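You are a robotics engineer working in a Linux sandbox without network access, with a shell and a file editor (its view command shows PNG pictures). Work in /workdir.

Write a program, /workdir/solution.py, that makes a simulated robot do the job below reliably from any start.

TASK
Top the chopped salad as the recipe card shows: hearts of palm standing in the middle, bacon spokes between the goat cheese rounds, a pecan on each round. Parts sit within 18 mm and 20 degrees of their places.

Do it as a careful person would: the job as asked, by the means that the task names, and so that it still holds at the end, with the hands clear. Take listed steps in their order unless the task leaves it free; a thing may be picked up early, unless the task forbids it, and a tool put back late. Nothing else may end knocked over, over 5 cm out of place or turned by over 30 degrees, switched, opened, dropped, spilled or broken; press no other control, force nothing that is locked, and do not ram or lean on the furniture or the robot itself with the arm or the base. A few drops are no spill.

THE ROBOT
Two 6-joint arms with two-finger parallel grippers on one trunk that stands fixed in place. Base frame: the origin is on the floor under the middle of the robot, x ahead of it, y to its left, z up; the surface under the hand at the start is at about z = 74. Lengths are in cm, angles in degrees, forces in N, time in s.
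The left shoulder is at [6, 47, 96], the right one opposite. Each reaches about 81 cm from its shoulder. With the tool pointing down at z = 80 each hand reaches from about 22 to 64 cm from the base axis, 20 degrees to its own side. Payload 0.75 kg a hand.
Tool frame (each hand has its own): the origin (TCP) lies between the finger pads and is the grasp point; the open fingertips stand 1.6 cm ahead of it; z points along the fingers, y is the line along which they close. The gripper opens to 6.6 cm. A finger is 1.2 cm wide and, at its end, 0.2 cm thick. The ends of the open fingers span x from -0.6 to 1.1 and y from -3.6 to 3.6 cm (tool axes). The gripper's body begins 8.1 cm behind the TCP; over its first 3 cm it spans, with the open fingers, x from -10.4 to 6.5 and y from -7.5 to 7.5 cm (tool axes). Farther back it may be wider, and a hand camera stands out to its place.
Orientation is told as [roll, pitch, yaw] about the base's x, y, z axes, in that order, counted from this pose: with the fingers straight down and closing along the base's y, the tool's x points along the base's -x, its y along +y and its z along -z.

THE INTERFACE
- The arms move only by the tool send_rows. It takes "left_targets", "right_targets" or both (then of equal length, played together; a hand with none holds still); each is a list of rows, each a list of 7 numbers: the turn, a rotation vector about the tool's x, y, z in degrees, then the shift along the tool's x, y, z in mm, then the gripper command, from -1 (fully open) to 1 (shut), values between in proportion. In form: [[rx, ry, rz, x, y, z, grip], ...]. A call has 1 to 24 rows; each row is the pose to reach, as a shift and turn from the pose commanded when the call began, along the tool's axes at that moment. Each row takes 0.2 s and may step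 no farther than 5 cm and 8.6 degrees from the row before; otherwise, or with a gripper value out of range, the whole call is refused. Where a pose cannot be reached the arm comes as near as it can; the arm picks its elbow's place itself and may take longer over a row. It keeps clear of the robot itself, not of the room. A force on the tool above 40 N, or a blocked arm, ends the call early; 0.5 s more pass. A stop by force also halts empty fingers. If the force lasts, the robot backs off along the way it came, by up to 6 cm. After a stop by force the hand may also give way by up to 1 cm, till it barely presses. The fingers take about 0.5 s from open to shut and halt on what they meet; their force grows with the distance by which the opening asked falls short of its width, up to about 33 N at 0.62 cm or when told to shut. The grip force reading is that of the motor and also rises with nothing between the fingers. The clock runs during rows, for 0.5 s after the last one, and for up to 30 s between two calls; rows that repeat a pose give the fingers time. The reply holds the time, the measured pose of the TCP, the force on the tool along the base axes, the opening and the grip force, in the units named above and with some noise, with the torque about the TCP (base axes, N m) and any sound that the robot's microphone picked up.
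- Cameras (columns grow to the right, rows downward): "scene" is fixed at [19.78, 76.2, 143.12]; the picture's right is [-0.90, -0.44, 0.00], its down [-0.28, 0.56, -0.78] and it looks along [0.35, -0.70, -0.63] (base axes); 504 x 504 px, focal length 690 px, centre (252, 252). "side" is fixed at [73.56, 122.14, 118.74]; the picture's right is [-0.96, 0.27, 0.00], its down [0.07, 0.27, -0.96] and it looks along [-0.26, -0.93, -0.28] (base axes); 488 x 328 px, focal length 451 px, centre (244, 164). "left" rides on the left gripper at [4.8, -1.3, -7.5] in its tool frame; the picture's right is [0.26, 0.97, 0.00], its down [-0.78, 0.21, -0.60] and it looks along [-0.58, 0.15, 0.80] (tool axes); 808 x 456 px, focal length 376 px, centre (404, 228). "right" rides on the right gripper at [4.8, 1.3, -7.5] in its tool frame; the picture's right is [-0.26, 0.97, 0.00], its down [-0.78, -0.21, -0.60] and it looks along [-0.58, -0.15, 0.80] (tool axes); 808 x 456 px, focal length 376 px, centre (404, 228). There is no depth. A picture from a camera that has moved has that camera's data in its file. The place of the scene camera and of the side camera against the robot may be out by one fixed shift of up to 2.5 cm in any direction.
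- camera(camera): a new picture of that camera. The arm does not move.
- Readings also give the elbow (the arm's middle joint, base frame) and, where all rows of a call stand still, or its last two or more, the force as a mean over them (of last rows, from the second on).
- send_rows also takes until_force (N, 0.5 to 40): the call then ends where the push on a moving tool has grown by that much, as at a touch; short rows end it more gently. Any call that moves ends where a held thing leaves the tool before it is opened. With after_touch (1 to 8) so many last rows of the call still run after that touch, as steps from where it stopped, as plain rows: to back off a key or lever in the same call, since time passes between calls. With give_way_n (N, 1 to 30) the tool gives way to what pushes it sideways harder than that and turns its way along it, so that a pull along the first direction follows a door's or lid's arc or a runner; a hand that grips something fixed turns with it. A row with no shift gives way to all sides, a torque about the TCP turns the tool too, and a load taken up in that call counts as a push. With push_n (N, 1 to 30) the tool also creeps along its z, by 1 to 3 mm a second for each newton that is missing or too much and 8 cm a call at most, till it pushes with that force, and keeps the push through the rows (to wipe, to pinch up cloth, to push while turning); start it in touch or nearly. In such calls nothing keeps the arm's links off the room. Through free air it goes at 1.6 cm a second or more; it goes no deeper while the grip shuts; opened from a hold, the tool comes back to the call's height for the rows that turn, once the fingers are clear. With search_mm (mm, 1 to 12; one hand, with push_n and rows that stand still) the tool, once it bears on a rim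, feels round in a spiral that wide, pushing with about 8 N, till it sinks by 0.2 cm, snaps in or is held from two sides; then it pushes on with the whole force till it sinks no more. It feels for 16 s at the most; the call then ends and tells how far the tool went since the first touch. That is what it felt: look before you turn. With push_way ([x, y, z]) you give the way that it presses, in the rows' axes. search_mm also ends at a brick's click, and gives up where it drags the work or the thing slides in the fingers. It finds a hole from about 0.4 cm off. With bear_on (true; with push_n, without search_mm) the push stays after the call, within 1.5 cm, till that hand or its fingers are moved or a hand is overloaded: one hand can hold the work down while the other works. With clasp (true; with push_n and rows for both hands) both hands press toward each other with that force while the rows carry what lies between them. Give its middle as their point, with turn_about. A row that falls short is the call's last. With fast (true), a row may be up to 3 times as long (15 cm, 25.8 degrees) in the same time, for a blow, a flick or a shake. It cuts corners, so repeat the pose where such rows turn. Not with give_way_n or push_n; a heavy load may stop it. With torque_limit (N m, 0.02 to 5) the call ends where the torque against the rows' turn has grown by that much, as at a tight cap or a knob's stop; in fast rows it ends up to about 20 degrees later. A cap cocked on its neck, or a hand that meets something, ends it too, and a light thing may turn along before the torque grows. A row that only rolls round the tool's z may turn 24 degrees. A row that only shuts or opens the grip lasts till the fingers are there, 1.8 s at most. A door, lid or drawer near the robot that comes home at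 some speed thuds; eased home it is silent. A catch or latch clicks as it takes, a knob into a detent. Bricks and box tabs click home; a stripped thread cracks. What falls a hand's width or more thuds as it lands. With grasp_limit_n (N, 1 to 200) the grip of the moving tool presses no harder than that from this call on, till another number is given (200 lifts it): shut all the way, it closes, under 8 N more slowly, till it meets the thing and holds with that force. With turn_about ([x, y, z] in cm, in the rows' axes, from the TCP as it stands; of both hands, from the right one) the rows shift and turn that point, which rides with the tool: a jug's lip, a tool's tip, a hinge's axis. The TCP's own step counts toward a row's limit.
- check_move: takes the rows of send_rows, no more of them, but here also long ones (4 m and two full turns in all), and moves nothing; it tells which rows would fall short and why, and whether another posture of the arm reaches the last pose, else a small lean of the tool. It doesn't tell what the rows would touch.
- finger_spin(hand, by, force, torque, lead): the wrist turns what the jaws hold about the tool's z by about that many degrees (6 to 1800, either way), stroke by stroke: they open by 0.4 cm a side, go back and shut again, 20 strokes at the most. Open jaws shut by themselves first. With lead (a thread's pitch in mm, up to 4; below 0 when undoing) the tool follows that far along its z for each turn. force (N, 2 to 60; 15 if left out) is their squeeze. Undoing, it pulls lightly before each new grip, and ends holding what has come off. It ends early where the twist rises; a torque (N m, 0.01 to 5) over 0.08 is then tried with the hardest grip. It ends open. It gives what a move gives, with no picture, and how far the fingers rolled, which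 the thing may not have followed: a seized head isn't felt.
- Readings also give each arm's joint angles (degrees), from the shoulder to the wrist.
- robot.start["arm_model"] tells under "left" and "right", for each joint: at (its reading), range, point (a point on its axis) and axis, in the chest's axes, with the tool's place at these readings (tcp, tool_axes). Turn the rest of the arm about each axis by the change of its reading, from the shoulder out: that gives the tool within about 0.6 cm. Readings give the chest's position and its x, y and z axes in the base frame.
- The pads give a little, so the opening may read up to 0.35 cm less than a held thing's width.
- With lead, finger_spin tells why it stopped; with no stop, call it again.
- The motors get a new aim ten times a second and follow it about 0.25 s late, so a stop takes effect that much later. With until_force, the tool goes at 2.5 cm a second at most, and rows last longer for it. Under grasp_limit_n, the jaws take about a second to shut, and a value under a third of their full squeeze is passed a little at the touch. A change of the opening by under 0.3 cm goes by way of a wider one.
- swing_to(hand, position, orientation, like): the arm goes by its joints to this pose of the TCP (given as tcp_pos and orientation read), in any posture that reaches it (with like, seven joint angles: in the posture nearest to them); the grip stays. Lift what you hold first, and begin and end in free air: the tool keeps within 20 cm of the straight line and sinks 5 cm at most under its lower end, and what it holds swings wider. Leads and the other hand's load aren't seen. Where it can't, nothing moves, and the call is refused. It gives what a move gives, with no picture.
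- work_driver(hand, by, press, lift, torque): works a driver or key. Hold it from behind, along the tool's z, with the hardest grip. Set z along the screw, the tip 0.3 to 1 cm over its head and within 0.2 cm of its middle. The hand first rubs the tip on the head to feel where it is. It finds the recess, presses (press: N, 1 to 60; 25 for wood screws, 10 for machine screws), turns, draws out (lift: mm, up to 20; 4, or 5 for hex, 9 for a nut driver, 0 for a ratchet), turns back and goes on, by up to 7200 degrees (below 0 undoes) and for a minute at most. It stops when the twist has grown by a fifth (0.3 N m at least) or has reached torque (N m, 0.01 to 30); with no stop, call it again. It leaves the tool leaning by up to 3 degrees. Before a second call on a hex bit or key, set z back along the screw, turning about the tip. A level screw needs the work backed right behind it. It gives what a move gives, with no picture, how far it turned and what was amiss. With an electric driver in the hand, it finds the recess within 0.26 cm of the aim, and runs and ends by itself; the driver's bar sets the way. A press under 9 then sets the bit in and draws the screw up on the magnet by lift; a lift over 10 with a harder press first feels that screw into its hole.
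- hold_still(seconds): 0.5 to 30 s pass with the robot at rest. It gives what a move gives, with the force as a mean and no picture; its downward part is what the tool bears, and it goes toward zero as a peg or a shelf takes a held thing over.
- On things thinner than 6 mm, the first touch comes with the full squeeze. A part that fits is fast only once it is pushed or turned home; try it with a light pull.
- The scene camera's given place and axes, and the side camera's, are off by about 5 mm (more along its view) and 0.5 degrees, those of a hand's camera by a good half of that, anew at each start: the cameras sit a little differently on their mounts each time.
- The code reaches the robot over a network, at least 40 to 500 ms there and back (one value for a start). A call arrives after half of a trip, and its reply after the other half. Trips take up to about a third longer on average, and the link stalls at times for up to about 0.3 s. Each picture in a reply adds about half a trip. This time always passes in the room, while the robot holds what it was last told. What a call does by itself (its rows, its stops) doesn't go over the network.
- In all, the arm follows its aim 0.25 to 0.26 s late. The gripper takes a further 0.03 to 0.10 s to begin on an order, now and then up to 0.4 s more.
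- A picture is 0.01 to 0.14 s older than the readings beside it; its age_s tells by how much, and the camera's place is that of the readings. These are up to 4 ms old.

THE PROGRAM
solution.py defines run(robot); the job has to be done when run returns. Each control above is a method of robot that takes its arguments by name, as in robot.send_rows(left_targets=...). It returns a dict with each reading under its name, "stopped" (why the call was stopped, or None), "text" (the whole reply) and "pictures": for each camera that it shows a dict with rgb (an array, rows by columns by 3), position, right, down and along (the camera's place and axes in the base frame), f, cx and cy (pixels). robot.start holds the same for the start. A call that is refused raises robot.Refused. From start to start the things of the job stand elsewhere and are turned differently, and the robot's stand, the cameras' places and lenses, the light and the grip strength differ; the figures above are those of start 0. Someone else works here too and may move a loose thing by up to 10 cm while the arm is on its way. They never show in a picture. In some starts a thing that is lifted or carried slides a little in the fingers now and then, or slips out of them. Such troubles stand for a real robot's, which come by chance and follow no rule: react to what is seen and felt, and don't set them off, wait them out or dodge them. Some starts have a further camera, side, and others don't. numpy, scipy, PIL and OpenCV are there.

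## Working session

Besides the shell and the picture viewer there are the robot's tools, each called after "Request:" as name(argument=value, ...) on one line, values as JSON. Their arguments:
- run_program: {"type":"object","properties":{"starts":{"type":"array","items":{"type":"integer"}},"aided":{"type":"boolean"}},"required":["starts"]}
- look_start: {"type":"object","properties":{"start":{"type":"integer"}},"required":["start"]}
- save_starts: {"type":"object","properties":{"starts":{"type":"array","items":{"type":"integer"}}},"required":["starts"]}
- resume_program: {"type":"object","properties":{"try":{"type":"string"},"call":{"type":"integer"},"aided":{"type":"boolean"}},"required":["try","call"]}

Start 0 reads:
clock: 0.0
left_tcp_pos: [32.3, 14.29, 103.86]
left_orientation: [0.8, 0.7, -0.2]
left_contact_force: [-0.2, 0.0, 0.3]
left_moment: [-0.02, -0.02, -0.01]
left_width: 6.6
left_finger_force: 0.0
left_joint angles: [51.2, 12.5, 0.0, 77.7, 0.0, 90.8, 51.0]
left_elbow: [13.73, 37.14, 123.94]
right_tcp_pos: [38.86, -15.0, 98.1]
right_orientation: [-0.7, 0.7, 0.3]
right_contact_force: [-0.5, -0.3, -0.6]
right_moment: [0.0, 0.0, 0.02]
right_width: 6.61
right_finger_force: 0.0
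right_joint angles: [44.3, 21.3, 0.0, 75.8, 0.0, 83.9, 43.9]
right_elbow: [17.79, -35.65, 121.9]
chest position: [0.02, 0.01, 95.98]
chest axes: [[1.0, 0.0, 0.0], [0.0, 1.0, 0.0], [0.0, 0.0, 1.0]]
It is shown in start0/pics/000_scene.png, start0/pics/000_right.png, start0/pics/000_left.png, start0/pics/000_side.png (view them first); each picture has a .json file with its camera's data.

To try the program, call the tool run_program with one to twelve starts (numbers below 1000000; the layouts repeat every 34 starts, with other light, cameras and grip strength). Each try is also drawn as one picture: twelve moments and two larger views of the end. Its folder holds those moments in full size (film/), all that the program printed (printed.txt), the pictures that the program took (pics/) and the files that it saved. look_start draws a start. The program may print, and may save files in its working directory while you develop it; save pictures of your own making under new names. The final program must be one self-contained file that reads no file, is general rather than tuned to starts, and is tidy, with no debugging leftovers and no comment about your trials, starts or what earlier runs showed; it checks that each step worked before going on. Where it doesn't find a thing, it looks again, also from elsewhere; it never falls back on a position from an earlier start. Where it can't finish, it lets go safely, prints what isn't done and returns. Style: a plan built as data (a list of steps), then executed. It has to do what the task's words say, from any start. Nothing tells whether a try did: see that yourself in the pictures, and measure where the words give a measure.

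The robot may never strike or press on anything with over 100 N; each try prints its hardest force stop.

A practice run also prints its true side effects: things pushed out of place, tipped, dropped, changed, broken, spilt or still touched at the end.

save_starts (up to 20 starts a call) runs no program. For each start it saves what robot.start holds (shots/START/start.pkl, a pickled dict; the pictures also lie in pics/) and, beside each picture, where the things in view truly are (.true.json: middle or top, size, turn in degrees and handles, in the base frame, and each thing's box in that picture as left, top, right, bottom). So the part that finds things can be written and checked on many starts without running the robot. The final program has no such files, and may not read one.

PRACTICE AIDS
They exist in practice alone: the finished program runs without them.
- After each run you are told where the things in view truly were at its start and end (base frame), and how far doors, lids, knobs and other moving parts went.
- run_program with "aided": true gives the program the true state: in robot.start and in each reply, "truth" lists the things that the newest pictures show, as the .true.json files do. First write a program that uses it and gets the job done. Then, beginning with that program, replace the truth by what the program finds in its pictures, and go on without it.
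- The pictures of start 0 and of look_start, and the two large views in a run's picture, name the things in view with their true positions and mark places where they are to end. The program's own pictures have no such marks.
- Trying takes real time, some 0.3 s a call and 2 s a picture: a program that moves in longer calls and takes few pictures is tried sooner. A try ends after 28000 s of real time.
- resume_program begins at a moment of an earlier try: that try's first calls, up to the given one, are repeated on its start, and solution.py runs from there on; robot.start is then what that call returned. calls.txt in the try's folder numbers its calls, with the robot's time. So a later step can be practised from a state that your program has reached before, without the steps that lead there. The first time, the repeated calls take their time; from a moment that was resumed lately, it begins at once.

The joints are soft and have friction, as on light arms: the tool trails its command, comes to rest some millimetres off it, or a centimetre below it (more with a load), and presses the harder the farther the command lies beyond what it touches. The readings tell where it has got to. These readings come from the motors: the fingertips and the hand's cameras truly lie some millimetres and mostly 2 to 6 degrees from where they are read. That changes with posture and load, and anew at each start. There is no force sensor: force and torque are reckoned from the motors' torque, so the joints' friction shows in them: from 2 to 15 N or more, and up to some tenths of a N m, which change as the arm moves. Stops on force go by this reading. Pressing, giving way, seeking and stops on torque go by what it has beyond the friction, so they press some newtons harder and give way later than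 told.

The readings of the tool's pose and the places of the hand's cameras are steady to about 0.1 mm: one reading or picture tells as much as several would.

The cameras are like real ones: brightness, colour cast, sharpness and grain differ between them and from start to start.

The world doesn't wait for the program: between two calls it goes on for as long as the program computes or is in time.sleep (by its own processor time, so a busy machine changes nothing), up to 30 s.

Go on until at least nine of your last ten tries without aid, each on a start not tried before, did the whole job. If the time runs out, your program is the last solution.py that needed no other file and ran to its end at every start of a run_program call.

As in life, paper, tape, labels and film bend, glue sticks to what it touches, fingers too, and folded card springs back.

```bash
cd /workdir; ls -laR . | head -50; for f in start0/pics/*.json; do echo $f; cat $f; echo; done; nproc; python3 -V; pip list 2>/dev/null
```

```text
.:
total 16
drwxr-xr-x  4 agent agent 4096 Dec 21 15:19 .
drwxr-xr-x 22 root  root  4096 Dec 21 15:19 ..
drwxr-xr-x  2 agent agent 4096 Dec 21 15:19 pics
drwxr-xr-x  3 agent agent 4096 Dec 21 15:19 start0

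./pics:
total 8
drwxr-xr-x 2 agent agent 4096 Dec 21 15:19 .
drwxr-xr-x 4 agent agent 4096 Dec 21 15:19 ..

./start0:
total 12
drwxr-xr-x 3 agent agent 4096 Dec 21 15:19 .
drwxr-xr-x 4 agent agent 4096 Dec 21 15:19 ..
drwxr-xr-x 2 agent agent 4096 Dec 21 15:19 pics

./start0/pics:
total 1652
drwxr-xr-x 2 agent agent   4096 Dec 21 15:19 .
drwxr-xr-x 3 agent agent   4096 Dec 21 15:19 ..
-rw-r--r-- 1 agent agent    196 Jan  1  1970 000_left.json
-rw-r--r-- 1 agent agent 527309 Jan  1  1970 000_left.png
-rw-r--r-- 1 agent agent    198 Jan  1  1970 000_right.json
-rw-r--r-- 1 agent agent 464631 Jan  1  1970 000_right.png
-rw-r--r-- 1 agent agent    195 Jan  1  1970 000_scene.json
-rw-r--r-- 1 agent agent 426836 Jan  1  1970 000_scene.png
-rw-r--r-- 1 agent agent    197 Jan  1  1970 000_side.json
-rw-r--r-- 1 agent agent 238692 Jan  1  1970 000_side.png
start0/pics/000_left.json
{"position": [27.45, 12.92, 111.42], "right": [-0.2537, 0.9672, 0.0161], "down": [0.7826, 0.1955, 0.5911], "along": [0.5686, 0.1626, -0.8064], "f": 375.9, "cx": 404.0, "cy": 228.0, "age_s": 0.025}
start0/pics/000_right.json
{"position": [34.2, -13.73, 105.62], "right": [0.2502, 0.9681, -0.0151], "down": [0.7838, -0.1934, 0.5903], "along": [0.5685, -0.1595, -0.8071], "f": 375.9, "cx": 404.0, "cy": 228.0, "age_s": 0.045}
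start0/pics/000_scene.json
{"position": [19.78, 76.2, 143.12], "right": [-0.8958, -0.4444, 0.0], "down": [-0.2786, 0.5617, -0.779], "along": [0.3462, -0.6978, -0.6271], "f": 689.8, "cx": 252.0, "cy": 252.0, "age_s": 0.058}
start0/pics/000_side.json
{"position": [73.56, 122.14, 118.74], "right": [-0.9638, 0.2665, 0.0], "down": [0.0743, 0.2687, -0.9604], "along": [-0.2559, -0.9256, -0.2787], "f": 450.6, "cx": 244.0, "cy": 164.0, "age_s": 0.091}
2
Python 3.13.15
```

View /workdir/start0/pics/000_scene.png

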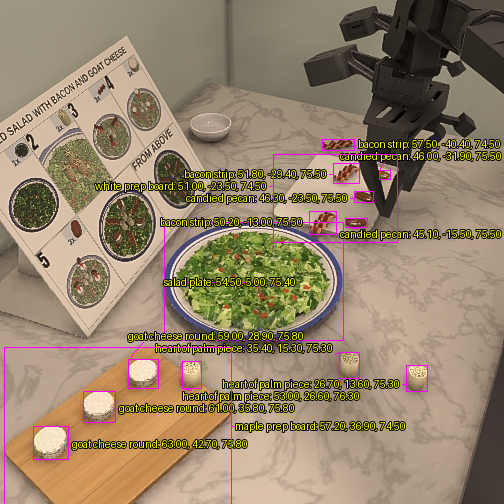

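View /workdir/start0/pics/000_right.png

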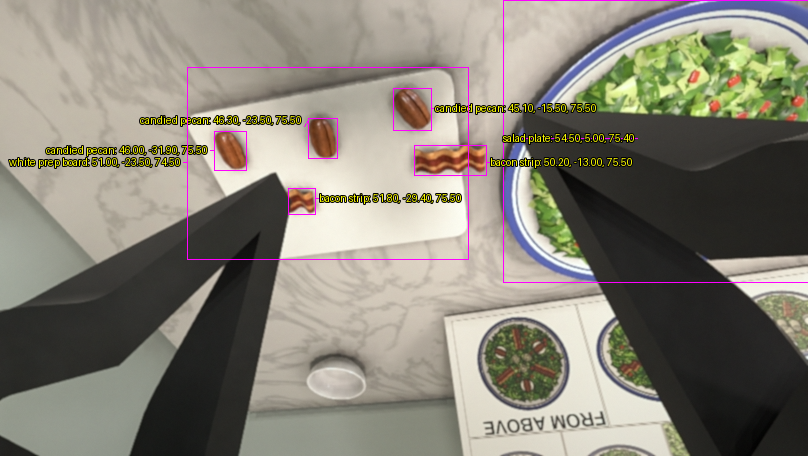

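View /workdir/start0/pics/000_left.png

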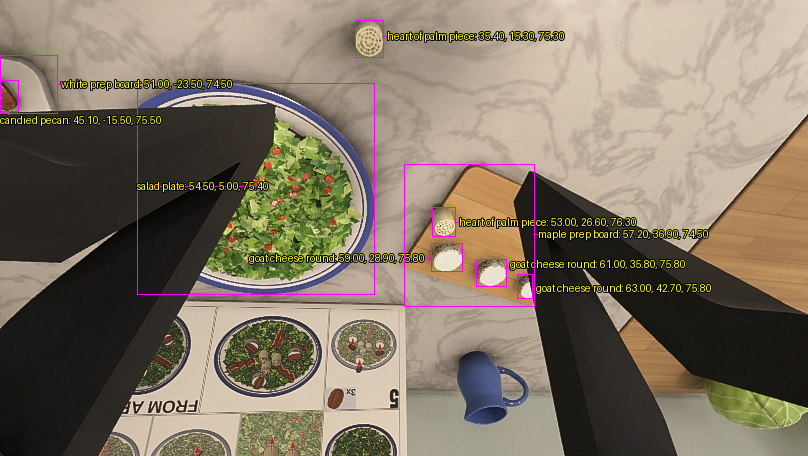

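View /workdir/start0/pics/000_side.png

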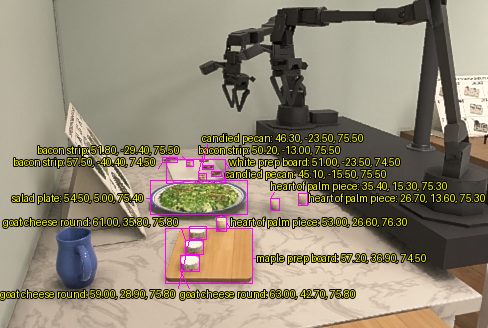

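Request:
save_starts(starts=[0,1,2,3,4,5,6,7,8,9,10,11,12,13,14,15,16,17,18,19])

```text
shots/0: start.pkl, pics/000_scene.true.json, pics/000_right.true.json, pics/000_left.true.json, pics/000_side.true.json
shots/1: start.pkl, pics/000_scene.true.json, pics/000_right.true.json, pics/000_left.true.json, pics/000_side.true.json
shots/2: start.pkl, pics/000_scene.true.json, pics/000_right.true.json, pics/000_left.true.json, pics/000_side.true.json
shots/3: start.pkl, pics/000_scene.true.json, pics/000_right.true.json, pics/000_left.true.json, pics/000_side.true.json
shots/4: start.pkl, pics/000_scene.true.json, pics/000_right.true.json, pics/000_left.true.json, pics/000_side.true.json
shots/5: start.pkl, pics/000_scene.true.json, pics/000_right.true.json, pics/000_left.true.json, pics/000_side.true.json
shots/6: start.pkl, pics/000_scene.true.json, pics/000_right.true.json, pics/000_left.true.json, pics/000_side.true.json
shots/7: start.pkl, pics/000_scene.true.json, pics/000_right.true.json, pics/000_left.true.json, pics/000_side.true.json
shots/8: start.pkl, pics/000_scene.true.json, pics/000_right.true.json, pics/000_left.true.json, pics/000_side.true.json
shots/9: start.pkl, pics/000_scene.true.json, pics/000_right.true.json, pics/000_left.true.json, pics/000_side.true.json
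shots/10: start.pkl, pics/000_scene.true.json, pics/000_right.true.json, pics/000_left.true.json, pics/000_side.true.json
shots/11: start.pkl, pics/000_scene.true.json, pics/000_right.true.json, pics/000_left.true.json, pics/000_side.true.json
shots/12: start.pkl, pics/000_scene.true.json, pics/000_right.true.json, pics/000_left.true.json, pics/000_side.true.json
shots/13: start.pkl, pics/000_scene.true.json, pics/000_right.true.json, pics/000_left.true.json, pics/000_side.true.json
shots/14: start.pkl, pics/000_scene.true.json, pics/000_right.true.json, pics/000_left.true.json, pics/000_side.true.json
shots/15: start.pkl, pics/000_scene.true.json, pics/000_right.true.json, pics/000_left.true.json, pics/000_side.true.json
shots/16: start.pkl, pics/000_scene.true.json, pics/000_right.true.json, pics/000_left.true.json, pics/000_side.true.json
shots/17: start.pkl, pics/000_scene.true.json, pics/000_right.true.json, pics/000_left.true.json, pics/000_side.true.json
shots/18: start.pkl, pics/000_scene.true.json, pics/000_right.true.json, pics/000_left.true.json, pics/000_side.true.json
shots/19: start.pkl, pics/000_scene.true.json, pics/000_right.true.json, pics/000_left.true.json, pics/000_side.true.json
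```

Request:
look_start(start=1)

```text
clock: 0.0
left_tcp_pos: [27.46, 8.82, 108.18]
left_orientation: [0.8, 0.6, -0.2]
left_contact_force: [-0.3, -0.1, -0.4]
left_moment: [-0.01, 0.03, 0.01]
left_width: 6.59
left_finger_force: 0.1
left_joint angles: [60.6, 17.3, 0.0, 62.6, 0.2, 101.1, 60.3]
left_elbow: [13.36, 34.34, 123.02]
right_tcp_pos: [32.15, -14.53, 101.18]
right_orientation: [-0.7, 0.5, 0.3]
right_contact_force: [-0.2, -1.0, -0.4]
right_moment: [0.02, 0.03, 0.0]
right_width: 6.61
right_finger_force: 0.0
right_joint angles: [51.2, 12.2, 0.0, 83.4, 0.0, 85.3, 50.8]
right_elbow: [13.57, -37.45, 124.38]
chest position: [-0.02, -0.02, 95.98]
chest axes: [[1.0, 0.0, 0.0], [0.0, 1.0, 0.0], [0.0, 0.0, 1.0]]
pictures: runs/002_start1/pics/000_scene.png, runs/002_start1/pics/000_right.png, runs/002_start1/pics/000_left.png, runs/002_start1/pics/000_side.png
```

Request:
save_starts(starts=[20,21,22,23,24,25,26,27,28,29,30,31,32,33,34,35,36,37,38,39])

```text
shots/20: start.pkl, pics/000_scene.true.json, pics/000_right.true.json, pics/000_left.true.json, pics/000_side.true.json
shots/21: start.pkl, pics/000_scene.true.json, pics/000_right.true.json, pics/000_left.true.json, pics/000_side.true.json
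shots/22: start.pkl, pics/000_scene.true.json, pics/000_right.true.json, pics/000_left.true.json, pics/000_side.true.json
shots/23: start.pkl, pics/000_scene.true.json, pics/000_right.true.json, pics/000_left.true.json, pics/000_side.true.json
shots/24: start.pkl, pics/000_scene.true.json, pics/000_right.true.json, pics/000_left.true.json, pics/000_side.true.json
shots/25: start.pkl, pics/000_scene.true.json, pics/000_right.true.json, pics/000_left.true.json, pics/000_side.true.json
shots/26: start.pkl, pics/000_scene.true.json, pics/000_right.true.json, pics/000_left.true.json, pics/000_side.true.json
shots/27: start.pkl, pics/000_scene.true.json, pics/000_right.true.json, pics/000_left.true.json, pics/000_side.true.json
shots/28: start.pkl, pics/000_scene.true.json, pics/000_right.true.json, pics/000_left.true.json, pics/000_side.true.json
shots/29: start.pkl, pics/000_scene.true.json, pics/000_right.true.json, pics/000_left.true.json, pics/000_side.true.json
shots/30: start.pkl, pics/000_scene.true.json, pics/000_right.true.json, pics/000_left.true.json, pics/000_side.true.json
shots/31: start.pkl, pics/000_scene.true.json, pics/000_right.true.json, pics/000_left.true.json, pics/000_side.true.json
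shots/32: start.pkl, pics/000_scene.true.json, pics/000_right.true.json, pics/000_left.true.json, pics/000_side.true.json
shots/33: start.pkl, pics/000_scene.true.json, pics/000_right.true.json, pics/000_left.true.json, pics/000_side.true.json
shots/34: start.pkl, pics/000_scene.true.json, pics/000_right.true.json, pics/000_left.true.json, pics/000_side.true.json
shots/35: start.pkl, pics/000_scene.true.json, pics/000_right.true.json, pics/000_left.true.json, pics/000_side.true.json
shots/36: start.pkl, pics/000_scene.true.json, pics/000_right.true.json, pics/000_left.true.json, pics/000_side.true.json
shots/37: start.pkl, pics/000_scene.true.json, pics/000_right.true.json, pics/000_left.true.json, pics/000_side.true.json
shots/38: start.pkl, pics/000_scene.true.json, pics/000_right.true.json, pics/000_left.true.json, pics/000_side.true.json
shots/39: start.pkl, pics/000_scene.true.json, pics/000_right.true.json, pics/000_left.true.json, pics/000_side.true.json
```

```bash
cd /workdir; ls -R shots/0 runs; cat shots/0/pics/000_scene.true.json; python3 -c "
import pickle
d=pickle.load(open('shots/0/start.pkl','rb'))
for k,v in d.items():
    if k=='pictures':
        for c,p in v.items(): print(c,{a:(b if a!='rgb' else (b.shape,b.dtype)) for a,b in p.items()})
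    else: print(k,':',v)
"; python3 -c "import numpy,scipy,cv2,PIL;print(numpy.__version__,scipy.__version__,cv2.__version__,PIL.__version__)"; python3 -c "import matplotlib"; python3 -c "import sklearn"; python3 -c "import torch"; free -g; which gcc g++ cc
```

```text
runs:
002_start1

runs/002_start1:
pics

runs/002_start1/pics:
000_left.json
000_left.png
000_right.json
000_right.png
000_scene.json
000_scene.png
000_side.json
000_side.png

shots/0:
pics
start.pkl

shots/0/pics:
000_left.json
000_left.png
000_left.true.json
000_right.json
000_right.png
000_right.true.json
000_scene.json
000_scene.png
000_scene.true.json
000_side.json
000_side.png
000_side.true.json
{"time_s": 0.0, "things": [{"name": "salad plate", "centre": [54.5, 5.0, 75.4], "size": [27.0, 26.6, 2.8], "yaw": -90.0, "tilt": 0, "foot_top_z": [74.0, 76.8], "box": [164, 222, 343, 340]}, {"name": "heart of palm piece", "centre": [26.7, 13.6, 75.3], "size": [2.4, 2.4, 2.6], "yaw": -11.0, "tilt": 0, "foot_top_z": [74.0, 76.6], "box": [406, 365, 427, 391]}, {"name": "heart of palm piece", "centre": [53.0, 26.6, 76.3], "size": [2.4, 2.4, 2.6], "yaw": 159.0, "tilt": 0, "foot_top_z": [75.0, 77.6], "box": [182, 361, 201, 388]}, {"name": "heart of palm piece", "centre": [35.4, 15.3, 75.3], "size": [2.4, 2.4, 2.6], "yaw": -135.0, "tilt": 0, "foot_top_z": [74.0, 76.6], "box": [339, 352, 359, 378]}, {"name": "bacon strip", "centre": [57.5, -40.4, 74.5], "size": [6.2, 2.2, 1.0], "yaw": 45.0, "tilt": 0, "foot_top_z": [74.0, 75.0], "box": [322, 139, 354, 150]}, {"name": "bacon strip", "centre": [50.2, -13.0, 75.5], "size": [6.2, 2.2, 1.0], "yaw": 84.0, "tilt": 0, "foot_top_z": [75.0, 76.0], "box": [309, 211, 336, 234]}, {"name": "bacon strip", "centre": [51.8, -29.4, 75.5], "size": [6.2, 2.2, 1.0], "yaw": 80.0, "tilt":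 0, "foot_top_z": [75.0, 76.0], "box": [333, 163, 359, 183]}, {"name": "goat cheese round", "centre": [63.0, 42.7, 75.8], "size": [3.8, 3.8, 1.6], "yaw": -9.0, "tilt": 0, "foot_top_z": [75.0, 76.6], "box": [33, 426, 68, 459]}, {"name": "goat cheese round", "centre": [61.0, 35.8, 75.8], "size": [3.8, 3.8, 1.6], "yaw": -21.0, "tilt": 0, "foot_top_z": [75.0, 76.6], "box": [83, 391, 115, 422]}, {"name": "goat cheese round", "centre": [59.0, 28.9, 75.8], "size": [3.8, 3.8, 1.6], "yaw": -13.0, "tilt": 0, "foot_top_z": [75.0, 76.6], "box": [128, 359, 158, 388]}, {"name": "candied pecan", "centre": [45.1, -15.5, 75.5], "size": [3.6, 2.1, 0.9], "yaw": 27.0, "tilt": 0, "foot_top_z": [75.0, 75.9], "box": [345, 218, 367, 227]}, {"name": "candied pecan", "centre": [46.3, -23.5, 75.5], "size": [3.6, 2.1, 0.9], "yaw": -5.0, "tilt": 0, "foot_top_z": [75.0, 75.9], "box": [354, 191, 373, 202]}, {"name": "candied pecan", "centre": [46.0, -31.9, 75.5], "size": [3.6, 2.1, 0.9], "yaw": 178.0, "tilt": 0, "foot_top_z": [75.0, 75.9], "box": [379, 170, 390, 179]}, {"name": "white prep board", "centre": [51.0, -23.5, 74.5], "size": [23.0, 17.0, 1.0], "yaw": -90.0, "tilt": 0, "foot_top_z": [74.0, 75.0], "box": [273, 154, 397, 242]}, {"name": "maple prep board", "centre": [57.2, 36.9, 74.5], "size": [23.0, 17.0, 1.0], "yaw": -106.0, "tilt": 0, "foot_top_z": [74.0, 75.0], "box": [4, 347, 231, 504]}]}stopped : None
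text : clock: 0.0
left_tcp_pos: [32.3, 14.29, 103.86]
left_orientation: [0.8, 0.7, -0.2]
left_contact_force: [-0.2, 0.0, 0.3]
left_moment: [-0.02, -0.02, -0.01]
left_width: 6.6
left_finger_force: 0.0
left_joint angles: [51.2, 12.5, 0.0, 77.7, 0.0, 90.8, 51.0]
left_elbow: [13.73, 37.14, 123.94]
right_tcp_pos: [38.86, -15.0, 98.1]
right_orientation: [-0.7, 0.7, 0.3]
right_contact_force: [-0.5, -0.3, -0.6]
right_moment: [0.0, 0.0, 0.02]
right_width: 6.61
right_finger_force: 0.0
right_joint angles: [44.3, 21.3, 0.0, 75.8, 0.0, 83.9, 43.9]
right_elbow: [17.79, -35.65, 121.9]
chest position: [0.02, 0.01, 95.98]
chest axes: [[1.0, 0.0, 0.0], [0.0, 1.0, 0.0], [0.0, 0.0, 1.0]]
clock : 0.0
left_tcp_pos : [32.3, 14.29, 103.86]
left_orientation : [0.8, 0.7, -0.2]
left_contact_force : [-0.2, 0.0, 0.3]
left_moment : [-0.02, -0.02, -0.01]
left_width : 6.6
left_finger_force : 0.0
left_joint angles : [51.2, 12.5, 0.0, 77.7, 0.0, 90.8, 51.0]
left_elbow : [13.73, 37.14, 123.94]
right_tcp_pos : [38.86, -15.0, 98.1]
right_orientation : [-0.7, 0.7, 0.3]
right_contact_force : [-0.5, -0.3, -0.6]
right_moment : [0.0, 0.0, 0.02]
right_width : 6.61
right_finger_force : 0.0
right_joint angles : [44.3, 21.3, 0.0, 75.8, 0.0, 83.9, 43.9]
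right_elbow : [17.79, -35.65, 121.9]
chest position : [0.02, 0.01, 95.98]
chest axes : [[1.0, 0.0, 0.0], [0.0, 1.0, 0.0], [0.0, 0.0, 1.0]]
scene {'position': array([ 19.78,  76.2 , 143.12]), 'right': array([-0.8958, -0.4444,  0.    ]), 'down': array([-0.2786,  0.5617, -0.779 ]), 'along': array([ 0.3462, -0.6978, -0.6271]), 'f': 689.8, 'cx': 252.0, 'cy': 252.0, 'age_s': 0.058, 'rgb': ((504, 504, 3), dtype('uint8'))}
right {'position': array([ 34.2 , -13.73, 105.62]), 'right': array([ 0.2502,  0.9681, -0.0151]), 'down': array([ 0.7838, -0.1934,  0.5903]), 'along': array([ 0.5685, -0.1595, -0.8071]), 'f': 375.9, 'cx': 404.0, 'cy': 228.0, 'age_s': 0.045, 'rgb': ((456, 808, 3), dtype('uint8'))}
left {'position': array([ 27.45,  12.92, 111.42]), 'right': array([-0.2537,  0.9672,  0.0161]), 'down': array([0.7826, 0.1955, 0.5911]), 'along': array([ 0.5686,  0.1626, -0.8064]), 'f': 375.9, 'cx': 404.0, 'cy': 228.0, 'age_s': 0.025, 'rgb': ((456, 808, 3), dtype('uint8'))}
side {'position': array([ 73.56, 122.14, 118.74]), 'right': array([-0.9638,  0.2665,  0.    ]), 'down': array([ 0.0743,  0.2687, -0.9604]), 'along': array([-0.2559, -0.9256, -0.2787]), 'f': 450.6, 'cx': 244.0, 'cy': 164.0, 'age_s': 0.091, 'rgb': ((328, 488, 3), dtype('uint8'))}
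arm_model : {'left': {'at': [51.21, 12.54, 0.01, 77.75, 0.04, 90.77, 51.0], 'range': [[-175.0, 175.0], [-104.0, 70.0], [0.0, 0.0], [2.0, 178.0], [-175.0, 175.0], [-105.0, 126.0], [-175.0, 175.0]], 'point': [[6.0, 47.0, -4.8], [6.0, 47.0, 0.0], [6.0, 47.0, 0.0], [13.72, 37.39, 27.99], [26.25, 21.8, 27.89], [32.52, 14.01, 27.84], [32.39, 14.16, 17.37]], 'axis': [[0.0, 0.0, -1.0], [0.7794, 0.6265, 0.0], [0.0, 0.0, 0.0], [0.7794, 0.6265, 0.0], [-0.6265, 0.7794, 0.0051], [0.7794, 0.6265, -0.0008], [0.0122, -0.014, 0.9998]], 'slides': [False, False, False, False, False, False, False], 'tcp': [32.28, 14.29, 7.87], 'tool_axes': [[-0.9999, 0.0027, 0.0114], [0.0028, 0.9999, 0.0139], [-0.0114, 0.014, -0.9998]]}, 'right': {'at': [44.27, 21.32, 0.0, 75.79, 0.01, 83.92, 43.91], 'range': [[-175.0, 175.0], [-104.0, 70.0], [0.0, 0.0], [2.0, 178.0], [-175.0, 175.0], [-105.0, 126.0], [-175.0, 175.0]], 'point': [[6.0, -47.0, -4.81], [6.0, -47.0, 0.0], [6.0, -47.0, 0.0], [17.78, -35.51, 25.78], [31.99, -21.66, 23.31], [39.1, -14.73, 22.07], [38.96, -14.86, 11.6]], 'axis': [[0.0, 0.0, 1.0], [-0.6981, 0.716, 0.0], [0.0, 0.0, 0.0], [-0.6981, 0.716, 0.0], [0.7105, 0.6927, -0.1237], [-0.6981, 0.716, 0.0002], [-0.013, -0.0124, -0.9998]], 'slides': [False, False, False, False, False, False, False], 'tcp': [38.84, -14.98, 2.1], 'tool_axes': [[-0.9999, -0.0055, 0.0122], [-0.0056, 0.9999, -0.0123], [-0.0122, -0.0124, -0.9998]]}}
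2.3.5 1.16.1 4.12.0 12.3.0
               total        used        free      shared  buff/cache   available
Mem:               3           0           3           0           0           3
Swap:              0           0           0Traceback (most recent call last):
  File "<string>", line 1, in <module>
    import matplotlib
ModuleNotFoundError: No module named 'matplotlib'
Traceback (most recent call last):
  File "<string>", line 1, in <module>
    import sklearn
ModuleNotFoundError: No module named 'sklearn'
Traceback (most recent call last):
  File "<string>", line 1, in <module>
    import torch
ModuleNotFoundError: No module named 'torch'
which: no gcc in (/usr/local/sbin:/usr/local/bin:/usr/sbin:/usr/bin:/sbin:/bin)
which: no g++ in (/usr/local/sbin:/usr/local/bin:/usr/sbin:/usr/bin:/sbin:/bin)
which: no cc in (/usr/local/sbin:/usr/local/bin:/usr/sbin:/usr/bin:/sbin:/bin)
```

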